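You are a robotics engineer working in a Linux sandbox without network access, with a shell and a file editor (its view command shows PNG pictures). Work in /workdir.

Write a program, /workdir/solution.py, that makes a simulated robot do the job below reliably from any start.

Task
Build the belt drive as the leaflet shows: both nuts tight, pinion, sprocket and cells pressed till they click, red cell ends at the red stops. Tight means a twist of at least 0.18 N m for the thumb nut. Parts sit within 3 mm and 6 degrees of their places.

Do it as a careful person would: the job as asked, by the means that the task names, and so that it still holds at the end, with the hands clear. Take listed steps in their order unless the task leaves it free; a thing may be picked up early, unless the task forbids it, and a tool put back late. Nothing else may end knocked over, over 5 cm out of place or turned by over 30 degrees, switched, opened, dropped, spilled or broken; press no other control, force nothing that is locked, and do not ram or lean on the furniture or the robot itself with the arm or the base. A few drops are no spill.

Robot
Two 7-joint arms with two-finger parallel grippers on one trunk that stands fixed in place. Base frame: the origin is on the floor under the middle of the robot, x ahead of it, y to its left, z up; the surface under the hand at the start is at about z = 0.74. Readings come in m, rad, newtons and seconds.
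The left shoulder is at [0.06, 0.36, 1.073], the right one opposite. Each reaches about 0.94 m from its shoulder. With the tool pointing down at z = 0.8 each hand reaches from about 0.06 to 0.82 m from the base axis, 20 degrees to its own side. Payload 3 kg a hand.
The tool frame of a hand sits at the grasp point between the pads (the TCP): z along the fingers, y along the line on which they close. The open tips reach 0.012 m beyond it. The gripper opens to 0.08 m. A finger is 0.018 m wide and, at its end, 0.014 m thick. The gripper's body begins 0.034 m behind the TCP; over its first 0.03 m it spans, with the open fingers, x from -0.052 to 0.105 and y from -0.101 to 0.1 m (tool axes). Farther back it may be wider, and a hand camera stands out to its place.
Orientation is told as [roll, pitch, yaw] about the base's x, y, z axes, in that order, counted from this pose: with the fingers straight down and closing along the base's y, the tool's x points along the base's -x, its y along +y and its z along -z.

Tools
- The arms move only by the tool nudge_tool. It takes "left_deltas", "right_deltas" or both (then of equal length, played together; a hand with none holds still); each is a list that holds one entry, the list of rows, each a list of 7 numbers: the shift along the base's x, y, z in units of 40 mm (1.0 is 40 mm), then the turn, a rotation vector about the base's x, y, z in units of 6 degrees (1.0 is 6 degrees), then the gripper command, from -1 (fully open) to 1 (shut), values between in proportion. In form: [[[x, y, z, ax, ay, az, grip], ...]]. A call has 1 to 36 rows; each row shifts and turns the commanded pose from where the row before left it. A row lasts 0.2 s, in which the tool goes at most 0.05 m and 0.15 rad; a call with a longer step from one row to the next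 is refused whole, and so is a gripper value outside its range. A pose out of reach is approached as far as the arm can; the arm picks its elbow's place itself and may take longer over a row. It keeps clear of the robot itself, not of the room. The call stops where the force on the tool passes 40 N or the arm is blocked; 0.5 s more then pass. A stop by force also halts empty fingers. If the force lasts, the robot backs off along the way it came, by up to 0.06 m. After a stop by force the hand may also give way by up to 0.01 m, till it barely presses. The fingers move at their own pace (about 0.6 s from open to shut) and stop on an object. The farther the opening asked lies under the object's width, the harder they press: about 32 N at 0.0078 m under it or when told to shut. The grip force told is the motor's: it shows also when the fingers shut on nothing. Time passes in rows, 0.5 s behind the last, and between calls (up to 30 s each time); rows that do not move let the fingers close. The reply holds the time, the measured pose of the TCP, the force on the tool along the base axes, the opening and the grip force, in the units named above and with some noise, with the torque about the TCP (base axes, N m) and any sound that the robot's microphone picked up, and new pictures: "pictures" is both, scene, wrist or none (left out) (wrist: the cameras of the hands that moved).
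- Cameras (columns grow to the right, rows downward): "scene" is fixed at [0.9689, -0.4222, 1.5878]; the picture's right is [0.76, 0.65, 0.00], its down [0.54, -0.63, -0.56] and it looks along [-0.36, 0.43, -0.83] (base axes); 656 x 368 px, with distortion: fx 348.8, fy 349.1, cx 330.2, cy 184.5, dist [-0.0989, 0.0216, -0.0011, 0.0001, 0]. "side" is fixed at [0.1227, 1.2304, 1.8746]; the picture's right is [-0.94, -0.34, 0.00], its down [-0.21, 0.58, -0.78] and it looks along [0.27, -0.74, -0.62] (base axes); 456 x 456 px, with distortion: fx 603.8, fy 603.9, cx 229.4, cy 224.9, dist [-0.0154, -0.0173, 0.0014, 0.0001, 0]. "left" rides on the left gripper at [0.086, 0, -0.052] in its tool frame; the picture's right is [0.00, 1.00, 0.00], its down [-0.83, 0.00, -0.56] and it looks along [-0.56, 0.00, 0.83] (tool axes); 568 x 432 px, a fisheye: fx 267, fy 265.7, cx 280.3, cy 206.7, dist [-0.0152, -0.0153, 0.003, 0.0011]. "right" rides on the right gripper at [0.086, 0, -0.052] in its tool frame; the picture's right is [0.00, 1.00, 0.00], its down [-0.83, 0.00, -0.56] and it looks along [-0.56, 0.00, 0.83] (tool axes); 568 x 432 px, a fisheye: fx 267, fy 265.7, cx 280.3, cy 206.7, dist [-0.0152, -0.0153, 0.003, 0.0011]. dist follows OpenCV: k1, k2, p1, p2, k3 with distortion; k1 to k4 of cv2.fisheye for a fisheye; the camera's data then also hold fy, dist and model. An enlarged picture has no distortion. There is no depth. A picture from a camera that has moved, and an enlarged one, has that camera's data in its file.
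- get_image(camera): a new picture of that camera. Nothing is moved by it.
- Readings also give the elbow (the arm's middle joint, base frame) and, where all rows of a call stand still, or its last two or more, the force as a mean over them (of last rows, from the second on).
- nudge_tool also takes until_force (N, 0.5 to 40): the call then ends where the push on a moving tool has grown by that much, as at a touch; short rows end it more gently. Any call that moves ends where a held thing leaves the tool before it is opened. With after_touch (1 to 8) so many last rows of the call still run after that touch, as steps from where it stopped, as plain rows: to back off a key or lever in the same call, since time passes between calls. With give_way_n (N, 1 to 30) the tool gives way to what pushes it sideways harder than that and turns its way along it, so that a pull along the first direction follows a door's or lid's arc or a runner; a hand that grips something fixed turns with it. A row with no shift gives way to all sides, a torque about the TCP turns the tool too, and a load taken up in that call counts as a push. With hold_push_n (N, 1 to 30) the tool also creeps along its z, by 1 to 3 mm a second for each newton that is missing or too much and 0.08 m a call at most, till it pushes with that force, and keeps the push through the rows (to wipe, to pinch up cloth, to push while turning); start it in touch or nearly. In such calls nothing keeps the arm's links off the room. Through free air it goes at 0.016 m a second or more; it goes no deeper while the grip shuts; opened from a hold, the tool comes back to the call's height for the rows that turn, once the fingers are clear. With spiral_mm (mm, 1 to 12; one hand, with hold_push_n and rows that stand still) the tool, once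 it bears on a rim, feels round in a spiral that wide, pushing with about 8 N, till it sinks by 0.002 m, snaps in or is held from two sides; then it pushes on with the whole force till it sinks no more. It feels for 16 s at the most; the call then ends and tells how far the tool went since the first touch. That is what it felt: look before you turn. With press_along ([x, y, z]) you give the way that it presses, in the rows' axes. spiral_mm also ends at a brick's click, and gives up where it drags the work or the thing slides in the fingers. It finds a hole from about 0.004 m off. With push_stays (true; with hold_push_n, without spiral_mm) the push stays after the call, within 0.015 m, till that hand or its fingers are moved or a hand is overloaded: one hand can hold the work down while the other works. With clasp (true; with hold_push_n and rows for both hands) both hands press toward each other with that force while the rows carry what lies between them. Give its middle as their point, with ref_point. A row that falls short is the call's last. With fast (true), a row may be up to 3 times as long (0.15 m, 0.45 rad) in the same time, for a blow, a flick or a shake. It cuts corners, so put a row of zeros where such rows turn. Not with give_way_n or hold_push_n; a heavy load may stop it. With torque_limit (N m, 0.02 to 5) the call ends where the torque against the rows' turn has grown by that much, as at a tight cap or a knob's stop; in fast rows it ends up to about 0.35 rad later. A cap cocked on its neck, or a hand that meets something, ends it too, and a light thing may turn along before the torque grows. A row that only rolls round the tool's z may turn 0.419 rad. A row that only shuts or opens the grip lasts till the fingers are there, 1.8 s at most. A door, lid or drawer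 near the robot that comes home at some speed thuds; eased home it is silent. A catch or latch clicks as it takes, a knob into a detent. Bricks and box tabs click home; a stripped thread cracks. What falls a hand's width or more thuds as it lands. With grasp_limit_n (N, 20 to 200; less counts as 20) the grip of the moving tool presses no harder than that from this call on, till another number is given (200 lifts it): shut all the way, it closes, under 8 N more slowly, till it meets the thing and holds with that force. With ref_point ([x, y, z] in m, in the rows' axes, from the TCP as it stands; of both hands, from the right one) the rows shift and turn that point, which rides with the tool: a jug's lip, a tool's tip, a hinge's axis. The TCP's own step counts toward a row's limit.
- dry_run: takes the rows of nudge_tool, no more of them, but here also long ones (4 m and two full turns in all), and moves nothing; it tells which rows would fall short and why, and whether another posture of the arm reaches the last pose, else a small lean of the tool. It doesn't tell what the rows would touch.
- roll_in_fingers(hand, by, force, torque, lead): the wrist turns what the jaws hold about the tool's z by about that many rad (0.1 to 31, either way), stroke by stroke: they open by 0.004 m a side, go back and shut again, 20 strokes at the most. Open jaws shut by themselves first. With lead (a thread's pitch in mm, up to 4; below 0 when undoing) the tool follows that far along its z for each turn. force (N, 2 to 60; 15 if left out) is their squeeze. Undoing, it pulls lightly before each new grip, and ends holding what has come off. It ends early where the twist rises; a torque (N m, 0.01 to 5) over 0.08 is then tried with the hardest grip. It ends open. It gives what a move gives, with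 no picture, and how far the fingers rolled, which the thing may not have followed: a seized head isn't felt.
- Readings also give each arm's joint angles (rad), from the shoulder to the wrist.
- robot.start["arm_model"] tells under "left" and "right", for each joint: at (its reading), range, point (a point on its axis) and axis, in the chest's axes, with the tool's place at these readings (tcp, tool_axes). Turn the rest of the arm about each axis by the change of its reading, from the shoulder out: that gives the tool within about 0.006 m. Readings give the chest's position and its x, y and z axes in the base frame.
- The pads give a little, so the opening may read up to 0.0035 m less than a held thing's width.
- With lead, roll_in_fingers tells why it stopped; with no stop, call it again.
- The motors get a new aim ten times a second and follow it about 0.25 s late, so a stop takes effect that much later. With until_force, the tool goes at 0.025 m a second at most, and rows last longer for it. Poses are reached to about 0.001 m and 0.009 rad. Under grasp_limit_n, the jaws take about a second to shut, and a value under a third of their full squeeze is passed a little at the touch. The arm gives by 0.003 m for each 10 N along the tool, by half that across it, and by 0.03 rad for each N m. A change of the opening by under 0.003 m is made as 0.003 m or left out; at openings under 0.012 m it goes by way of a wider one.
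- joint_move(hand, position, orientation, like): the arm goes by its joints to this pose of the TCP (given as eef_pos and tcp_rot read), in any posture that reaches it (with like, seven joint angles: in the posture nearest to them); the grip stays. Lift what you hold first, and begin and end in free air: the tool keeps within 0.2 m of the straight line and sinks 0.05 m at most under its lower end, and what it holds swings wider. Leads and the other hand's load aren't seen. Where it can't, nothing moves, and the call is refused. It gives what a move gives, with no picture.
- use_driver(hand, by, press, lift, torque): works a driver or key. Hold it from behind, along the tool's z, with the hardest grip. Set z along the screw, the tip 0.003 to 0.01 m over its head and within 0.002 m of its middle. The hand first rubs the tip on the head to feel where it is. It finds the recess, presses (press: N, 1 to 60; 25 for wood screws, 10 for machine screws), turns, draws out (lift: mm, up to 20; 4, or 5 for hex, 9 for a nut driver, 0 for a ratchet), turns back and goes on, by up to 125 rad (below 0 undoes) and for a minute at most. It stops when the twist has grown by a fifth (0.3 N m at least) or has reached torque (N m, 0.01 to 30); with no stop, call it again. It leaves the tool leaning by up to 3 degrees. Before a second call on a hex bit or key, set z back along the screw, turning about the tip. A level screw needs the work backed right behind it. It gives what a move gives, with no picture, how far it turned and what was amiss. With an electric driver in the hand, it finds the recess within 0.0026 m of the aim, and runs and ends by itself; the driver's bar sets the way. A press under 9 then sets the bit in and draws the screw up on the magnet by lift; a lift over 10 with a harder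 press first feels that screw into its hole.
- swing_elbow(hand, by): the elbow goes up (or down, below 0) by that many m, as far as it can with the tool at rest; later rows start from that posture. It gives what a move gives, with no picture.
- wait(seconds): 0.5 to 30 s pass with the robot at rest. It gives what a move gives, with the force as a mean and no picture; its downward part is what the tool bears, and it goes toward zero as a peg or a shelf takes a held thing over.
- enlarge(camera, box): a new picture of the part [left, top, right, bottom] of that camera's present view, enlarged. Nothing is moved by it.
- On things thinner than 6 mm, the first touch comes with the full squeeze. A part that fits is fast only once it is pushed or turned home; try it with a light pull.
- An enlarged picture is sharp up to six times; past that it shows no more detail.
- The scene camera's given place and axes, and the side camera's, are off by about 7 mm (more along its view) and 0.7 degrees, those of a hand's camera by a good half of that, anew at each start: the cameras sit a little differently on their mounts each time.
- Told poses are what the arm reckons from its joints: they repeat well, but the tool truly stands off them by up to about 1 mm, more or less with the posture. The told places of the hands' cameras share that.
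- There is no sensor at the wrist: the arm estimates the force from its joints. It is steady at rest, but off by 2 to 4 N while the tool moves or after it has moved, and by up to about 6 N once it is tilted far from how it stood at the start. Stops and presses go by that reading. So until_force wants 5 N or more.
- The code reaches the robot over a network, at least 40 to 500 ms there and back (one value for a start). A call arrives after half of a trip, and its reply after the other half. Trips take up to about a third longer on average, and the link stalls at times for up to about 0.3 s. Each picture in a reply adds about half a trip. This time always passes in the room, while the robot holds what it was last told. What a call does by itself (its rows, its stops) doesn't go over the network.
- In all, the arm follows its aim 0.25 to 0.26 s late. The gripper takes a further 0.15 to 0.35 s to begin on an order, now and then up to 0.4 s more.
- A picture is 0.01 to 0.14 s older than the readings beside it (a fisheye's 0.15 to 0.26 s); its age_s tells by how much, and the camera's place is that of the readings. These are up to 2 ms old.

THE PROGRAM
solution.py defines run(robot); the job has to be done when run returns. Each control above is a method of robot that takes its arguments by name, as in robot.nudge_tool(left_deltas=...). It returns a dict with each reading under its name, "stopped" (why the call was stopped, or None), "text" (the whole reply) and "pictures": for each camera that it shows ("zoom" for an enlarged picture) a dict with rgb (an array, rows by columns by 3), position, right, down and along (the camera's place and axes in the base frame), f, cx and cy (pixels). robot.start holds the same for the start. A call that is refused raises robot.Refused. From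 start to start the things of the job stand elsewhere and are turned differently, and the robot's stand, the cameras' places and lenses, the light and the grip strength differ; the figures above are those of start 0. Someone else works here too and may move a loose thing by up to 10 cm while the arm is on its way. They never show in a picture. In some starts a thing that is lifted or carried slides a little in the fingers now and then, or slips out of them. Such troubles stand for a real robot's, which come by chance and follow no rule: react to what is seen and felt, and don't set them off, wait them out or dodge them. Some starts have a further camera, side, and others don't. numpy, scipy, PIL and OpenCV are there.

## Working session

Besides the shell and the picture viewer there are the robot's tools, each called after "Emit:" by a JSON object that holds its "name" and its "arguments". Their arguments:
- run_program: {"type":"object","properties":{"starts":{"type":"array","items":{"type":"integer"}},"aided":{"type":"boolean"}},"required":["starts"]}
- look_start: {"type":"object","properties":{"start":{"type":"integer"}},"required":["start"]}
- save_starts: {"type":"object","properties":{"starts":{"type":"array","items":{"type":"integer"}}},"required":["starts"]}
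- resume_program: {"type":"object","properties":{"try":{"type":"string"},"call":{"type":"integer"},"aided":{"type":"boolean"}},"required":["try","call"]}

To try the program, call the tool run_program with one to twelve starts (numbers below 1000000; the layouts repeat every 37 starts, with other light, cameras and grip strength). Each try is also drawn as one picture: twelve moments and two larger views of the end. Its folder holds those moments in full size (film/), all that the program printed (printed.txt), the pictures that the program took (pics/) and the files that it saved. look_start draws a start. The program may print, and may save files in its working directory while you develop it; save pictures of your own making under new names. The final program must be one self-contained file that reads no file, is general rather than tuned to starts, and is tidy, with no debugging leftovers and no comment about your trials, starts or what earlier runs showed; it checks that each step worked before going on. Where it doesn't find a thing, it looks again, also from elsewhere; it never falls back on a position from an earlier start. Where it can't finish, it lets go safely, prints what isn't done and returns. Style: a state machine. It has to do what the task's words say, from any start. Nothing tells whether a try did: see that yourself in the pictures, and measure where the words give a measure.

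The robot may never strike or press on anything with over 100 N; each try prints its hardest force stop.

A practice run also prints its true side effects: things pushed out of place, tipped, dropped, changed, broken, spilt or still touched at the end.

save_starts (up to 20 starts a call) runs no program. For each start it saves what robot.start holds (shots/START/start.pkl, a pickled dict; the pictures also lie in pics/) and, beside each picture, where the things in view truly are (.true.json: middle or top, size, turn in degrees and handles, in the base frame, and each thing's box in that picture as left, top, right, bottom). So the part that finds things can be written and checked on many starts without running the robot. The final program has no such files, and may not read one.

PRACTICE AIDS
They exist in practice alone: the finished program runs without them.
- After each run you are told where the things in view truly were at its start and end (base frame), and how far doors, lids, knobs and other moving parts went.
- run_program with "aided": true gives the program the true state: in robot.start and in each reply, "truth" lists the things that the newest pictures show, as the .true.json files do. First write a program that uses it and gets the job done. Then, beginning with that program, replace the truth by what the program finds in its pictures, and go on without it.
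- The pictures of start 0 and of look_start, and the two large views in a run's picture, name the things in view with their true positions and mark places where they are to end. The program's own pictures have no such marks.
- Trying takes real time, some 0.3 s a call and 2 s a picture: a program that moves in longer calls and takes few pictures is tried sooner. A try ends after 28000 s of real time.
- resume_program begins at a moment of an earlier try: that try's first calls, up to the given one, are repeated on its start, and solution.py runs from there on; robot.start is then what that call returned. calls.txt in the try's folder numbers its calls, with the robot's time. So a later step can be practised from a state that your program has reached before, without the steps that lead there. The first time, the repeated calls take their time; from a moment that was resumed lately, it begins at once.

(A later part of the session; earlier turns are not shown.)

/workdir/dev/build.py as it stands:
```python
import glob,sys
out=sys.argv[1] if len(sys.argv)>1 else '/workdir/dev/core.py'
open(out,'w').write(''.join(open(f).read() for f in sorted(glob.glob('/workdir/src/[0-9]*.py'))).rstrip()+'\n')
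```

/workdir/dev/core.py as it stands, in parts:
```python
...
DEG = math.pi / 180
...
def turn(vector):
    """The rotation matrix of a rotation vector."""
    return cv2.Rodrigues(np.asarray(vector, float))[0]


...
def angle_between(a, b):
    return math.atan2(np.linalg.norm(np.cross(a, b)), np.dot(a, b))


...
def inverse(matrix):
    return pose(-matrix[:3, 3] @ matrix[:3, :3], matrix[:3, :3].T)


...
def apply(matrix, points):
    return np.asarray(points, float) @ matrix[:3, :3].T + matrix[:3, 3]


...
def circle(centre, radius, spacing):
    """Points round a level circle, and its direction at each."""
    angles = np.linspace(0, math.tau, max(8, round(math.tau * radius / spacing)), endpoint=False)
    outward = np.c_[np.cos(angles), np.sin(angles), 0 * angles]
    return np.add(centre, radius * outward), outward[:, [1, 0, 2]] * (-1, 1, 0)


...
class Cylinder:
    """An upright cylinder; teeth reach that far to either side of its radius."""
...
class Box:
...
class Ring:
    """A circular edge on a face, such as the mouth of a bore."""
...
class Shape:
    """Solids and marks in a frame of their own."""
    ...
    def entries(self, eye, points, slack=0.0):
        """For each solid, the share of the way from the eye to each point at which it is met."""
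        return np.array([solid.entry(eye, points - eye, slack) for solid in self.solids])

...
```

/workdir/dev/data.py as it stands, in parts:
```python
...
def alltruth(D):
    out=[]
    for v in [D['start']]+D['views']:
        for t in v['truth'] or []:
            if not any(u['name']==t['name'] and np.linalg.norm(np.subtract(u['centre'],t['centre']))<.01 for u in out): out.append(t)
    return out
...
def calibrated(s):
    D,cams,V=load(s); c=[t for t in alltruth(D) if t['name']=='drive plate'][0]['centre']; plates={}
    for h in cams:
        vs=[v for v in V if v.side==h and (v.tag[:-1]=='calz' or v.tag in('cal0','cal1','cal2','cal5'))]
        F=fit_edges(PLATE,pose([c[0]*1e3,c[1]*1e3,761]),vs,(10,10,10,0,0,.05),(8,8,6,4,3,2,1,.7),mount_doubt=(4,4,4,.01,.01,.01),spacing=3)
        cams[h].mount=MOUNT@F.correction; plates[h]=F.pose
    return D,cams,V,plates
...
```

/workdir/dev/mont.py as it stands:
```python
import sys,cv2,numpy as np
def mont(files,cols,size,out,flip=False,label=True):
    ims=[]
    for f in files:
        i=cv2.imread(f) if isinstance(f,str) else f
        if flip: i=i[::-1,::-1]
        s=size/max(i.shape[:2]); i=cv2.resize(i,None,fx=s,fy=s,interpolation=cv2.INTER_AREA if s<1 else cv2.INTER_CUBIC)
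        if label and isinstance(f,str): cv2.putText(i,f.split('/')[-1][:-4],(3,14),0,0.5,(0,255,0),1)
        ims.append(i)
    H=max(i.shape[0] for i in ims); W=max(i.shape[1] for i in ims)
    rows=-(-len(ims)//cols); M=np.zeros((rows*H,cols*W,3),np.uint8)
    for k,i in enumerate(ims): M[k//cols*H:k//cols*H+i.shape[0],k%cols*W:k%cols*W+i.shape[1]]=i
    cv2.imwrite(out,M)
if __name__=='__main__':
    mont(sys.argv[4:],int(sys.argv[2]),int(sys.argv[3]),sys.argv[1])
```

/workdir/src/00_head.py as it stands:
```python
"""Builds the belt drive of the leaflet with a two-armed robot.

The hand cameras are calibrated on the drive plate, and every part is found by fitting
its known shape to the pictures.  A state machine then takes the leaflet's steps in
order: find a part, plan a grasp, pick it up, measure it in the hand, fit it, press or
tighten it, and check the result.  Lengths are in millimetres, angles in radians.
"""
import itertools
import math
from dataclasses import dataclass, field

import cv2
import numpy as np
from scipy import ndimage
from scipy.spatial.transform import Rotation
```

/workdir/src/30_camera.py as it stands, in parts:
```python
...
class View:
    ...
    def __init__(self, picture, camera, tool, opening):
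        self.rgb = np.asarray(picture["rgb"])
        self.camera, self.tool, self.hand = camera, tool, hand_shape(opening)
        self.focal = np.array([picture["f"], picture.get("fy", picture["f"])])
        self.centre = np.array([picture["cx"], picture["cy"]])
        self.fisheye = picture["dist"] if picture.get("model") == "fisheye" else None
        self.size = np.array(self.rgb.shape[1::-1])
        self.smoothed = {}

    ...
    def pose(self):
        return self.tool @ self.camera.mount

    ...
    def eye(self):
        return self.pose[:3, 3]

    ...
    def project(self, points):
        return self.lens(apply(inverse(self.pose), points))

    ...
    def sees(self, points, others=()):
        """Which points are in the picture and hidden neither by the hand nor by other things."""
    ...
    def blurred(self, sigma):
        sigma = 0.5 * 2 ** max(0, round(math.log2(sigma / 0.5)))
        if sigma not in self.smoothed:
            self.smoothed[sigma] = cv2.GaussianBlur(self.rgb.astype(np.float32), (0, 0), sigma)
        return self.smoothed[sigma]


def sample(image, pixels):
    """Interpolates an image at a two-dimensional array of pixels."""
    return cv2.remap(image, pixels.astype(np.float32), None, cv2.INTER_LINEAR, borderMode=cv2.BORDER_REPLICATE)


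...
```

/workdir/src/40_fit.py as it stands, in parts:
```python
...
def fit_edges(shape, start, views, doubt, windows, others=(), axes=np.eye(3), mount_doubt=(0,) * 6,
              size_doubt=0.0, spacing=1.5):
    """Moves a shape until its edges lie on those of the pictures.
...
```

View /tmp/m1.png

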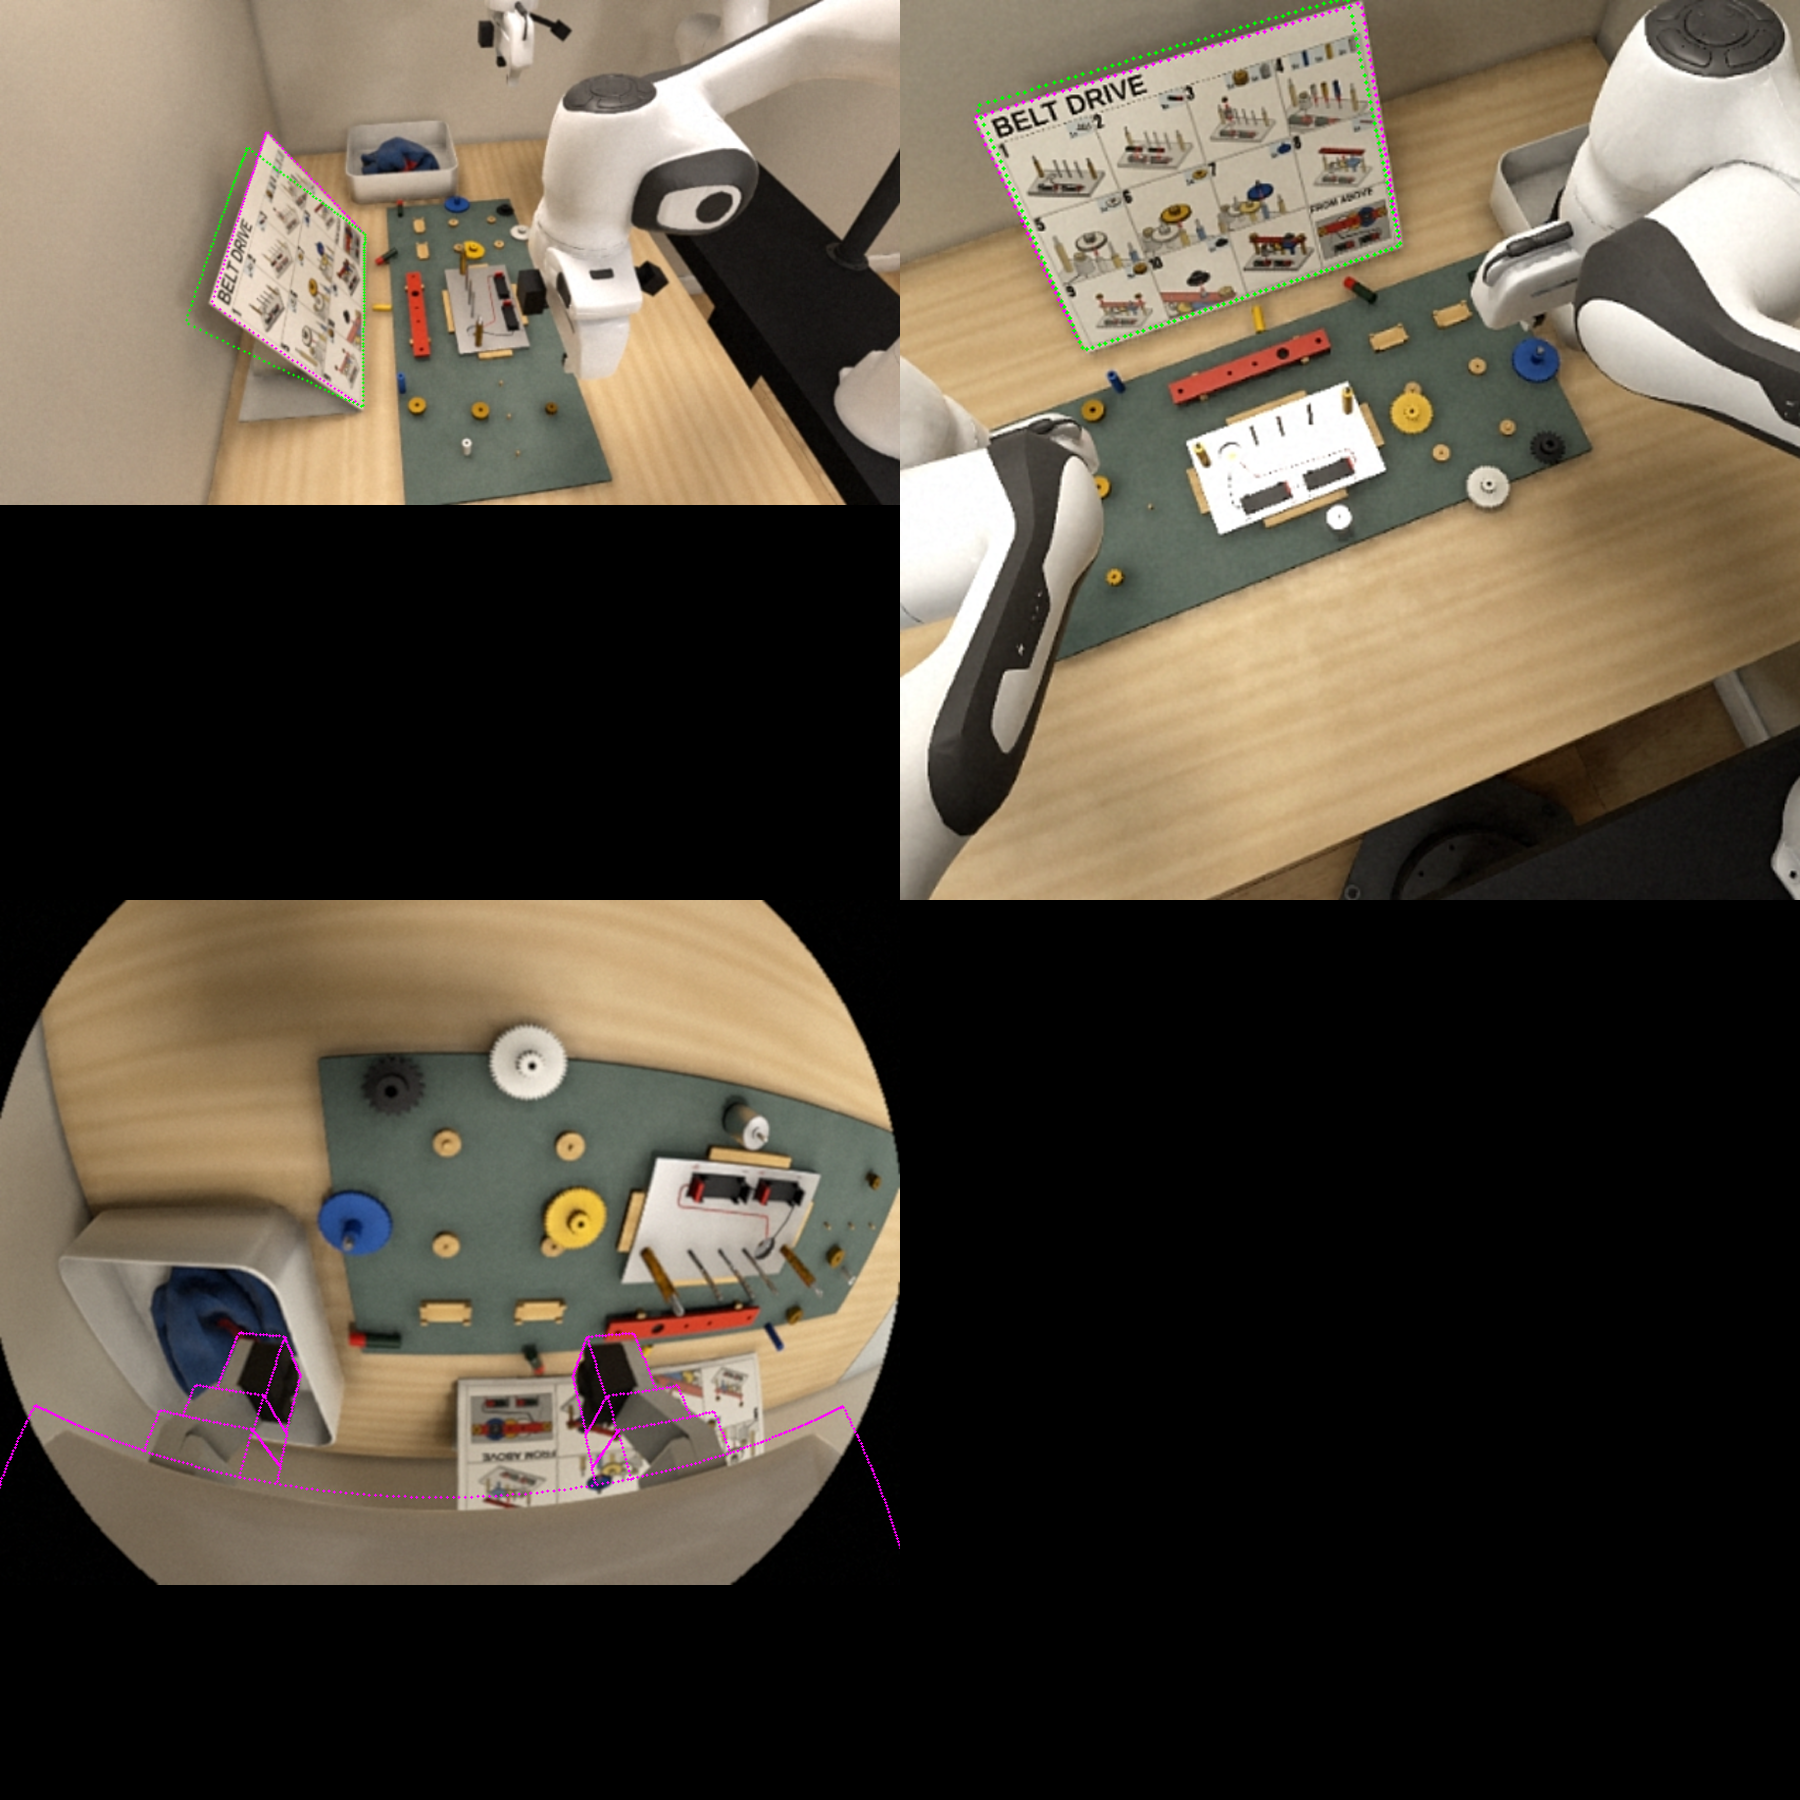

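```bash
cd /workdir/src; cat > 20_kit.py <<'EOF'
# ----------------------------------------------------------------------------- the kit
# The plate's frame has its origin in the middle of the plate's top face, with the cell
# holders toward -x and the red stops toward -y.  A part's axis is its z.

ROW_X, WELL_Y, POST_Y = 26, 58, 88
SHAFT_Y = {"white": 26, "yellow": -6, "blue": -42}
BUSH_LENGTH = {"white": 26, "yellow": 34, "blue": 42}
HOLDER_X, HOLDER_Y = -40, 38
SHAFT_TOP, POST_TOP, STUD_TOP = 65, 56, 74
BOARD_Z, TABLE_Z = -12, -21
BOARD_X, BOARD_Y = (-123, 167), (-340, 340)
SIGNS = list(itertools.product((-1, 1), repeat=2))


def holder(x, y):
    yield Box((x - 11, x + 11), (y - 29, y + 29), (0, 2.7), "black")
    yield Box((x - 8, x + 8), (y - 29, y - 25.7), (2.7, 15), "red")
    yield Box((x - 8, x + 8), (y + 25.7, y + 29), (2.7, 15), "black")
    for a, b in SIGNS:
        yield Box((x + a * 7.6, x + a * 10.7), (y + b * 17.4, y + b * 22.7), (2.7, 11.3), "black")


def cradle(x, y):
    yield Box((x - 11, x + 11), (y - 22, y + 22), (BOARD_Z, -6), "wood")
    for a, b in SIGNS:
        yield Box((x + a * 7.7, x + a * 11), (y + b * 16, y + b * 22), (-6, -1), "wood")


def peg(x, y):
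    yield Cylinder(10, BOARD_Z, -4, "wood", x, y)
    yield Cylinder(2.2, -4, 1.5, "wood", x, y)


PLATE = Shape(
    Box((-60, 60), (-102, 102), (BOARD_Z, 0), "white"), Ring(14.7, 0, ROW_X, WELL_Y),
    *(Cylinder(2.5, 0, SHAFT_TOP - 1, "steel", ROW_X, y) for y in SHAFT_Y.values()),
    *(Cylinder(6, 0, POST_TOP, "brass", ROW_X, y) for y in (POST_Y, -POST_Y)),
    *(Cylinder(3, POST_TOP, STUD_TOP, "steel", ROW_X, y) for y in (POST_Y, -POST_Y)),
    *holder(HOLDER_X, HOLDER_Y), *holder(HOLDER_X, -HOLDER_Y))
BOARD = Shape(Box(BOARD_X, BOARD_Y, (TABLE_Z, BOARD_Z), "board"))
FITTINGS = [
    Shape(*(Box((a * 60.5, a * 71), (-50, 50), (BOARD_Z, -4), "wood") for a in (-1, 1)),
          *(Box((-28, 28), (b * 102.5, b * 113), (BOARD_Z, -4), "wood") for b in (-1, 1))),
    Shape(*(Box((104, 140), (y - 4, y + 4), (BOARD_Z, -2), "wood") for y in (-65, 65))),
    *(Shape(*peg(x, y)) for x in (-63, 22) for y in (-170, -255)),
    *(Shape(*cradle(97, y)) for y in (-170, -255)),
    *(Shape(Cylinder(2, BOARD_Z, -2, "wood", 2, y)) for y in (165, 225, 285)),
    *(Shape(Cylinder(2.6, BOARD_Z, -2, "wood", 72, y)) for y in (165, 225)),
    Shape(Cylinder(4, BOARD_Z, -4, "wood", -63, 225))]
LEAFLET = Shape(Box((0, 6), (-210, 210), (0, 297), "paper"))
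LEAFLET_LEAN = 30 * DEG
BASKET = Shape(Box((-130, 130), (-125, 125), (0, 80), "paper"))


@dataclass(frozen=True, eq=False)
class Kind:
    """A kind of part.

    `grips` are the (height, width) at which the pads may take it across its axis, the
    first being the one for fitting it; `ends` is the height at which they may take it
    end to end, if at all.
    """
    name: str
    shape: Shape
    colour: str
    grips: tuple
    ends: float = None
    reversible: bool = False

    @property
    def length(self):
        return self.shape.points[:, 2].max()


def bored(radius, length, *solids):
    return Shape(*solids, Ring(radius, 0), Ring(radius, length))


def bush(colour):
    length = BUSH_LENGTH[colour]
    return Kind(f"{colour} bush", bored(2.85, length, Cylinder(6, 0, length, colour)), colour,
                ((length - 7, 12), (length / 2, 12)), length / 2, reversible=True)


def gear(colour):
    shape = bored(2.85, 16, Cylinder(23.9, 0, 6, colour, teeth=1.1), Cylinder(7.9, 6, 16, colour, teeth=1.1))
    return Kind(f"{colour} gear", shape, colour, ((12.5, 15), (3, 47)))


CELL = Kind("cell", Shape(Cylinder(7, 0, 34, "green"), Cylinder(7, 34, 50, "red")), "red", ((25, 14),), 25)
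MOTOR = Kind("motor", Shape(Cylinder(14, 0, 5, "black"), Cylinder(14, 5, 32, "steel"), Cylinder(5, 32, 34, "steel"),
                            Cylinder(2, 34, 44, "steel")), "steel", ((26, 28), (18, 28)))
PINION = Kind("pinion", bored(2.35, 10, Cylinder(7.9, 0, 10, "brass", teeth=1.1)), "brass", ((6.5, 15),), 5,
              reversible=True)
BUSHES = {colour: bush(colour) for colour in SHAFT_Y}
GEARS = {"white": gear("white"), "yellow": gear("yellow"),
         "blue": Kind("blue gear", Shape(Cylinder(27.9, 0, 6, "blue", teeth=1.1), Cylinder(7, 6, 24, "blue"),
                                         Cylinder(4, 24, 34, "steel"), Ring(2.85, 0)), "blue", ((17, 14), (3, 55)))}
BRIDGE = Kind("bridge", Shape(Box((-13, 13), (-99, 99), (0, 5), "red"), *(
    Ring(radius, z, 0, y) for z in (0, 5)
    for radius, y in ((3.3, POST_Y), (3.3, -POST_Y), (2.9, SHAFT_Y["white"]), (2.9, SHAFT_Y["yellow"]),
                      (7.5, SHAFT_Y["blue"])))), "red", ((2.5, 26),))
NUT = Kind("thumb nut", bored(3.35, 15, Cylinder(7, 0, 5, "brass"), Cylinder(12.7, 5, 15, "brass", teeth=0.3)),
           "brass", ((11, 25),))
SPROCKET = Kind("sprocket", bored(4.35, 15, Cylinder(18.2, 0, 5, "black", teeth=1.8), Cylinder(10, 5, 15, "black")),
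                "black", ((11.5, 20), (2.5, 36)))


@dataclass(eq=False)
class Thing:
    shape: Shape
    pose: np.ndarray


@functools.cache
def hand_shape(opening):
    """The gripper in its tool frame, at an opening in whole millimetres."""
    half = opening / 2
    fingers = [Box((-breadth, breadth), (side * half, side * (half + thickness)), z, "grey") for side in (-1, 1)
               for breadth, thickness, z in ((9, 14, (-8, 12)), (10, 20, (-18, -8)), (10.5, 27, (-34, -18)))]
    return Shape(*fingers, Box((-21, 21), (-101, 101), (-100, -34), "grey"))


EOF
sed -i 's/^import itertools/import functools\nimport itertools/' 00_head.py; sed -i 's/hand_shape(opening)$/hand_shape(round(opening))/' 30_camera.py
cd ../dev; python3 build.py; cat >> data.py <<'EOF'
KINDS={'can motor':MOTOR,'motor pinion':PINION,'cell':CELL,'gear bridge':BRIDGE,'thumb nut':NUT,'chain sprocket':SPROCKET,**{c+' bush':BUSHES[c] for c in BUSHES},**{c+' gear':GEARS[c] for c in GEARS}}
def fixtures(T): return [Thing(PLATE,T),Thing(BOARD,T)]+[Thing(s,T) for s in FITTINGS]
def closeups(D,V):
    """(kind, truth, views) for each part looked at"""
    C=[v for v in V if v.tag in KINDS]; out=[]
    for a,b in zip(C[::2],C[1::2]):
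        ts=[t for t in (a.truth or [])+(b.truth or [])+alltruth(D) if t['name']==a.tag]
        t=min(ts,key=lambda t:np.linalg.norm(a.project(np.array(t['centre'])*1e3)-a.size/2)+np.linalg.norm(b.project(np.array(t['centre'])*1e3)-b.size/2)); out.append((KINDS[a.tag],t,[a,b]))
    return out
EOF
cat > t_col.py <<'EOF'
from data import *
rng=np.random.default_rng(0); S={}; fits=[]
def feat(rgb,b):
    l=np.log(rgb+6.); lb=np.log(b+6.); d=l-lb
    return np.stack([d[...,0]-d[...,1],d[...,2]-d[...,1],d[...,1]],-1)
for s in(49,52,53,65,67,73):
    D,cams,V,P=calibrated(s)
    for h in cams:
        c=[]
        for v in V:
            if v.side==h and v.fisheye is not None:
                G=apply(P[h],np.c_[rng.uniform(-120,160,600),rng.uniform(-330,330,600),np.full(600,-12)]); G=G[v.sees(G,[Thing(PLATE,P[h])])]; c.append(sample(v.rgb,v.project(G)[None])[0])
        cams[h].board_colour=np.median(np.vstack(c),0); print(s,h,cams[h].board_colour,[np.median(a[:,1]) for a in c])
    def add(name,v,G,oth=()):
        G=G[v.sees(G,oth)]
        if len(G): S.setdefault(name,[]).append(feat(sample(v.blurred(1),v.project(G)[None])[0],v.camera.board_colour))
    for v in V:
        T=P[v.side]; o=[Thing(PLATE,T)]; n=60
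        add('board',v,apply(T,np.c_[rng.uniform(-120,160,n),rng.uniform(-330,330,n),np.full(n,-12)]),o)
        add('table',v,apply(T,np.c_[rng.choice([-1,1],n)*rng.uniform(150,185,n)+22,rng.uniform(-330,400,n),np.full(n,-21)]),o)
        add('plate',v,apply(T,np.c_[rng.uniform(40,57,n),rng.uniform(-98,98,n),np.full(n,0)]),o)
        add('wood',v,apply(T,np.vstack([np.c_[rng.uniform(-69,-63,9),rng.uniform(-45,45,9),np.full(9,-4)],np.c_[rng.uniform(92,102,9),rng.uniform(-182,-158,9),np.full(9,-6)]])),o)
    for k,t,vs in closeups(D,V):
        c=np.array(t['centre'])*1e3
        if k is CELL: R=turn(Z*t['yaw']*DEG)@turn(Y*90*DEG)
        elif k is BRIDGE: R=np.eye(3)
        elif t['tilt']<3: R=np.eye(3)
        else: continue
        oth=fixtures(P[vs[0].side])
        F=fit_edges(k.shape,pose(c-R@k.shape.middle,R),vs,(3,3,3,.1,.1,.1 if k in(CELL,BRIDGE) else 0),(3,2,1.5,1,.6,.6),oth,spacing=1)
        fits.append((s,k.name,apply(F.pose,k.shape.middle)-c,angle_between(F.pose[:3,2],R[:,2])/DEG,F.support))
        for v in vs:
            G=apply(F.pose,k.shape.middle+rng.uniform(-1,1,(1500,3))*k.shape.reach); eye=apply(inverse(F.pose),v.eye); L=apply(inverse(F.pose),G)
            E=k.shape.entries(eye,L,1.0); ok=np.isfinite(E.min(0)); idx=E.argmin(0)
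            for i,so in enumerate(k.shape.solids):
                m=ok&(idx==i); add(('motor ' if k is MOTOR else 'stub ' if so.colour=='steel' else '')+so.colour,v,apply(F.pose,eye+(L[m]-eye)*E[i,m,None]),oth)
for n in sorted(set(f[1] for f in fits)):
    f=[f for f in fits if f[1]==n]; print(n.ljust(12),len(f),np.mean([a[2] for a in f],0),np.std([a[2] for a in f],0),np.array([a[3] for a in f]).round(1),np.array([a[4] for a in f]))
pickle.dump(S,open('/tmp/S.pkl','wb'))
im=np.full((700,1500,3),255,np.uint8); cols=dict(board=(90,110,70),table=(130,190,230),plate=(200,200,200),wood=(40,120,220),white=(255,0,255),yellow=(0,230,255),blue=(255,60,0),red=(0,0,255),green=(0,160,0),brass=(0,90,130),black=(0,0,0))
cols['motor steel']=(255,200,0)
for n,col in cols.items():
    A=np.vstack(S[n]); A=A[rng.choice(len(A),1200)]; print(n.ljust(12),np.percentile(A,[10,50,90],axis=0).T.ravel())
    for u,w,l in A:
        cv2.circle(im,(int(300+u*200),int(250-w*200)),1,col,-1); cv2.circle(im,(int(1000+(u-w)*130),int(350-l*200)),1,col,-1)
cv2.imwrite('/tmp/m1.png',im)
EOF
python3 t_col.py
```

```text
49 left [72. 74. 60.] [np.float64(82.0), np.float64(71.0), np.float64(72.0), np.float64(75.0), np.float64(67.0), np.float64(73.0)]
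49 right [72. 76. 64.] [np.float64(73.0), np.float64(73.0), np.float64(81.0), np.float64(69.0), np.float64(82.0), np.float64(75.5)]
52 left [62. 64. 50.] [np.float64(71.0), np.float64(62.0), np.float64(53.0), np.float64(67.0), np.float64(57.0), np.float64(67.0)]
52 right [78. 81. 67.] [np.float64(82.0), np.float64(83.0), np.float64(79.0), np.float64(82.0), np.float64(84.0), np.float64(73.5)]
53 left [61. 72. 63.] [np.float64(76.5), np.float64(71.0), np.float64(66.0), np.float64(73.0), np.float64(65.0), np.float64(80.0)]
53 right [ 94. 101.  87.] [np.float64(105.0), np.float64(97.0), np.float64(93.0), np.float64(107.0), np.float64(106.0), np.float64(89.0)]
65 left [64. 69. 57.] [np.float64(75.0), np.float64(64.0), np.float64(67.0), np.float64(72.0), np.float64(61.0), np.float64(77.0)]
65 right [86. 94. 80.] [np.float64(95.0), np.float64(86.0), np.float64(103.5), np.float64(82.0), np.float64(100.0), np.float64(93.0)]
67 left [78. 84. 71.] [np.float64(91.0), np.float64(94.0), np.float64(71.0), np.float64(81.0), np.float64(81.0), np.float64(81.0)]
67 right [ 91. 100.  86.] [np.float64(104.0), np.float64(92.0), np.float64(102.0), np.float64(103.0), np.float64(111.0), np.float64(81.0)]
73 left [69. 76. 69.] [np.float64(83.0), np.float64(74.0), np.float64(69.0), np.float64(73.0), np.float64(76.0), np.float64(79.0)]
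73 right [83. 91. 82.] [np.float64(101.0), np.float64(89.0), np.float64(90.0), np.float64(85.0), np.float64(88.0), np.float64(88.0)]
blue bush    4 [ 0.24  0.43 -0.3 ] [0.55 0.41 0.53] [0.2 0.3 0.3 0.3] [0.94 0.73 0.93 0.96]
blue gear    4 [ 0.74  0.13 -1.06] [0.41 0.4  0.86] [1.3 0.7 0.6 0.7] [0.73 0.79 0.78 0.77]
bridge       6 [0.2  0.16 0.12] [0.95 0.46 2.01] [0.5 2.  1.1 3.1 0.5 1.1] [1.   0.8  0.97 0.72 0.8  0.96]
cell         12 [ 0.23  0.19 -0.3 ] [0.58 0.77 0.65] [0.6 1.1 0.9 1.4 2.5 2.1 3.  2.7 1.5 2.4 1.2 1.2] [0.69 0.81 0.76 0.74 0.34 0.68 0.79 0.74 0.48 0.8  0.77 0.79]
motor        3 [0.39 0.06 0.56] [0.56 0.6  0.67] [1.  1.1 1.2] [0.54 0.62 0.52]
pinion       6 [0.37 0.44 0.25] [0.3  0.3  0.58] [5.9 5.5 3.8 5.  6.4 4.6] [0.89 0.79 0.8  0.74 0.73 0.8 ]
sprocket     5 [0.34 0.23 0.46] [0.49 0.55 0.75] [2.  2.6 1.1 2.8 2.2] [0.57 0.73 0.69 0.63 0.69]
thumb nut    12 [0.45 0.23 0.49] [0.43 0.31 0.53] [1.7 0.5 1.  1.5 0.9 1.8 0.9 1.1 2.  1.2 1.2 1.2] [0.93 0.98 0.94 0.75 0.95 0.89 0.9  0.94 0.66 0.8  0.97 0.92]
white bush   6 [0.29 0.19 0.08] [0.37 0.3  0.71] [0.4 0.2 0.4 0.5 0.3 0.3] [0.99 0.8  0.97 0.98 0.88 0.93]
white gear   5 [0.55 0.7  0.07] [0.75 0.64 0.99] [2.6 2.9 2.5 2.1 2.6] [0.68 0.69 0.63 0.66 0.64]
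yellow bush  5 [ 0.55  0.42 -0.41] [0.75 0.28 0.79] [0.2 0.1 0.1 0.3 0.5] [0.95 0.93 0.84 0.94 0.95]
yellow gear  5 [ 0.36  0.39 -0.05] [0.66 0.86 0.64] [2.6 2.9 2.4 1.6 2.4] [0.72 0.68 0.7  0.68 0.67]
board        [-0.06 -0.04  0.29 -0.26  0.02  0.05 -0.38  0.04  0.36]
table        [ 0.15  0.23  0.27 -0.23 -0.16 -0.08  0.09  0.5   0.79]
plate        [0.09 0.11 0.13 0.02 0.06 0.1  0.43 0.69 0.98]
wood         [ 0.25  0.29  0.32 -0.42 -0.36 -0.28 -0.08  0.46  0.67]
white        [ 0.09  0.1   0.12 -0.01  0.05  0.08  0.14  0.75  0.98]
yellow       [ 0.3   0.33  0.42 -2.04 -1.58 -1.22 -0.12  0.51  0.68]
blue         [-0.84 -0.48 -0.23  0.57  0.71  0.88 -0.98 -0.2   0.05]
red          [ 1.06  1.25  1.86 -0.33 -0.25 -0.07 -1.5  -0.63 -0.12]
green        [-0.23 -0.14 -0.   -0.25 -0.18 -0.07 -1.36 -0.84 -0.45]
brass        [ 0.32  0.4   0.43 -1.64 -1.46 -0.96 -0.9   0.36  0.66]
black        [ 0.07  0.1   0.14  0.02  0.08  0.1  -2.04 -0.86 -0.47]
motor steel  [ 0.07  0.11  0.24 -0.18  0.05  0.11 -0.04  0.6   1.05]
```

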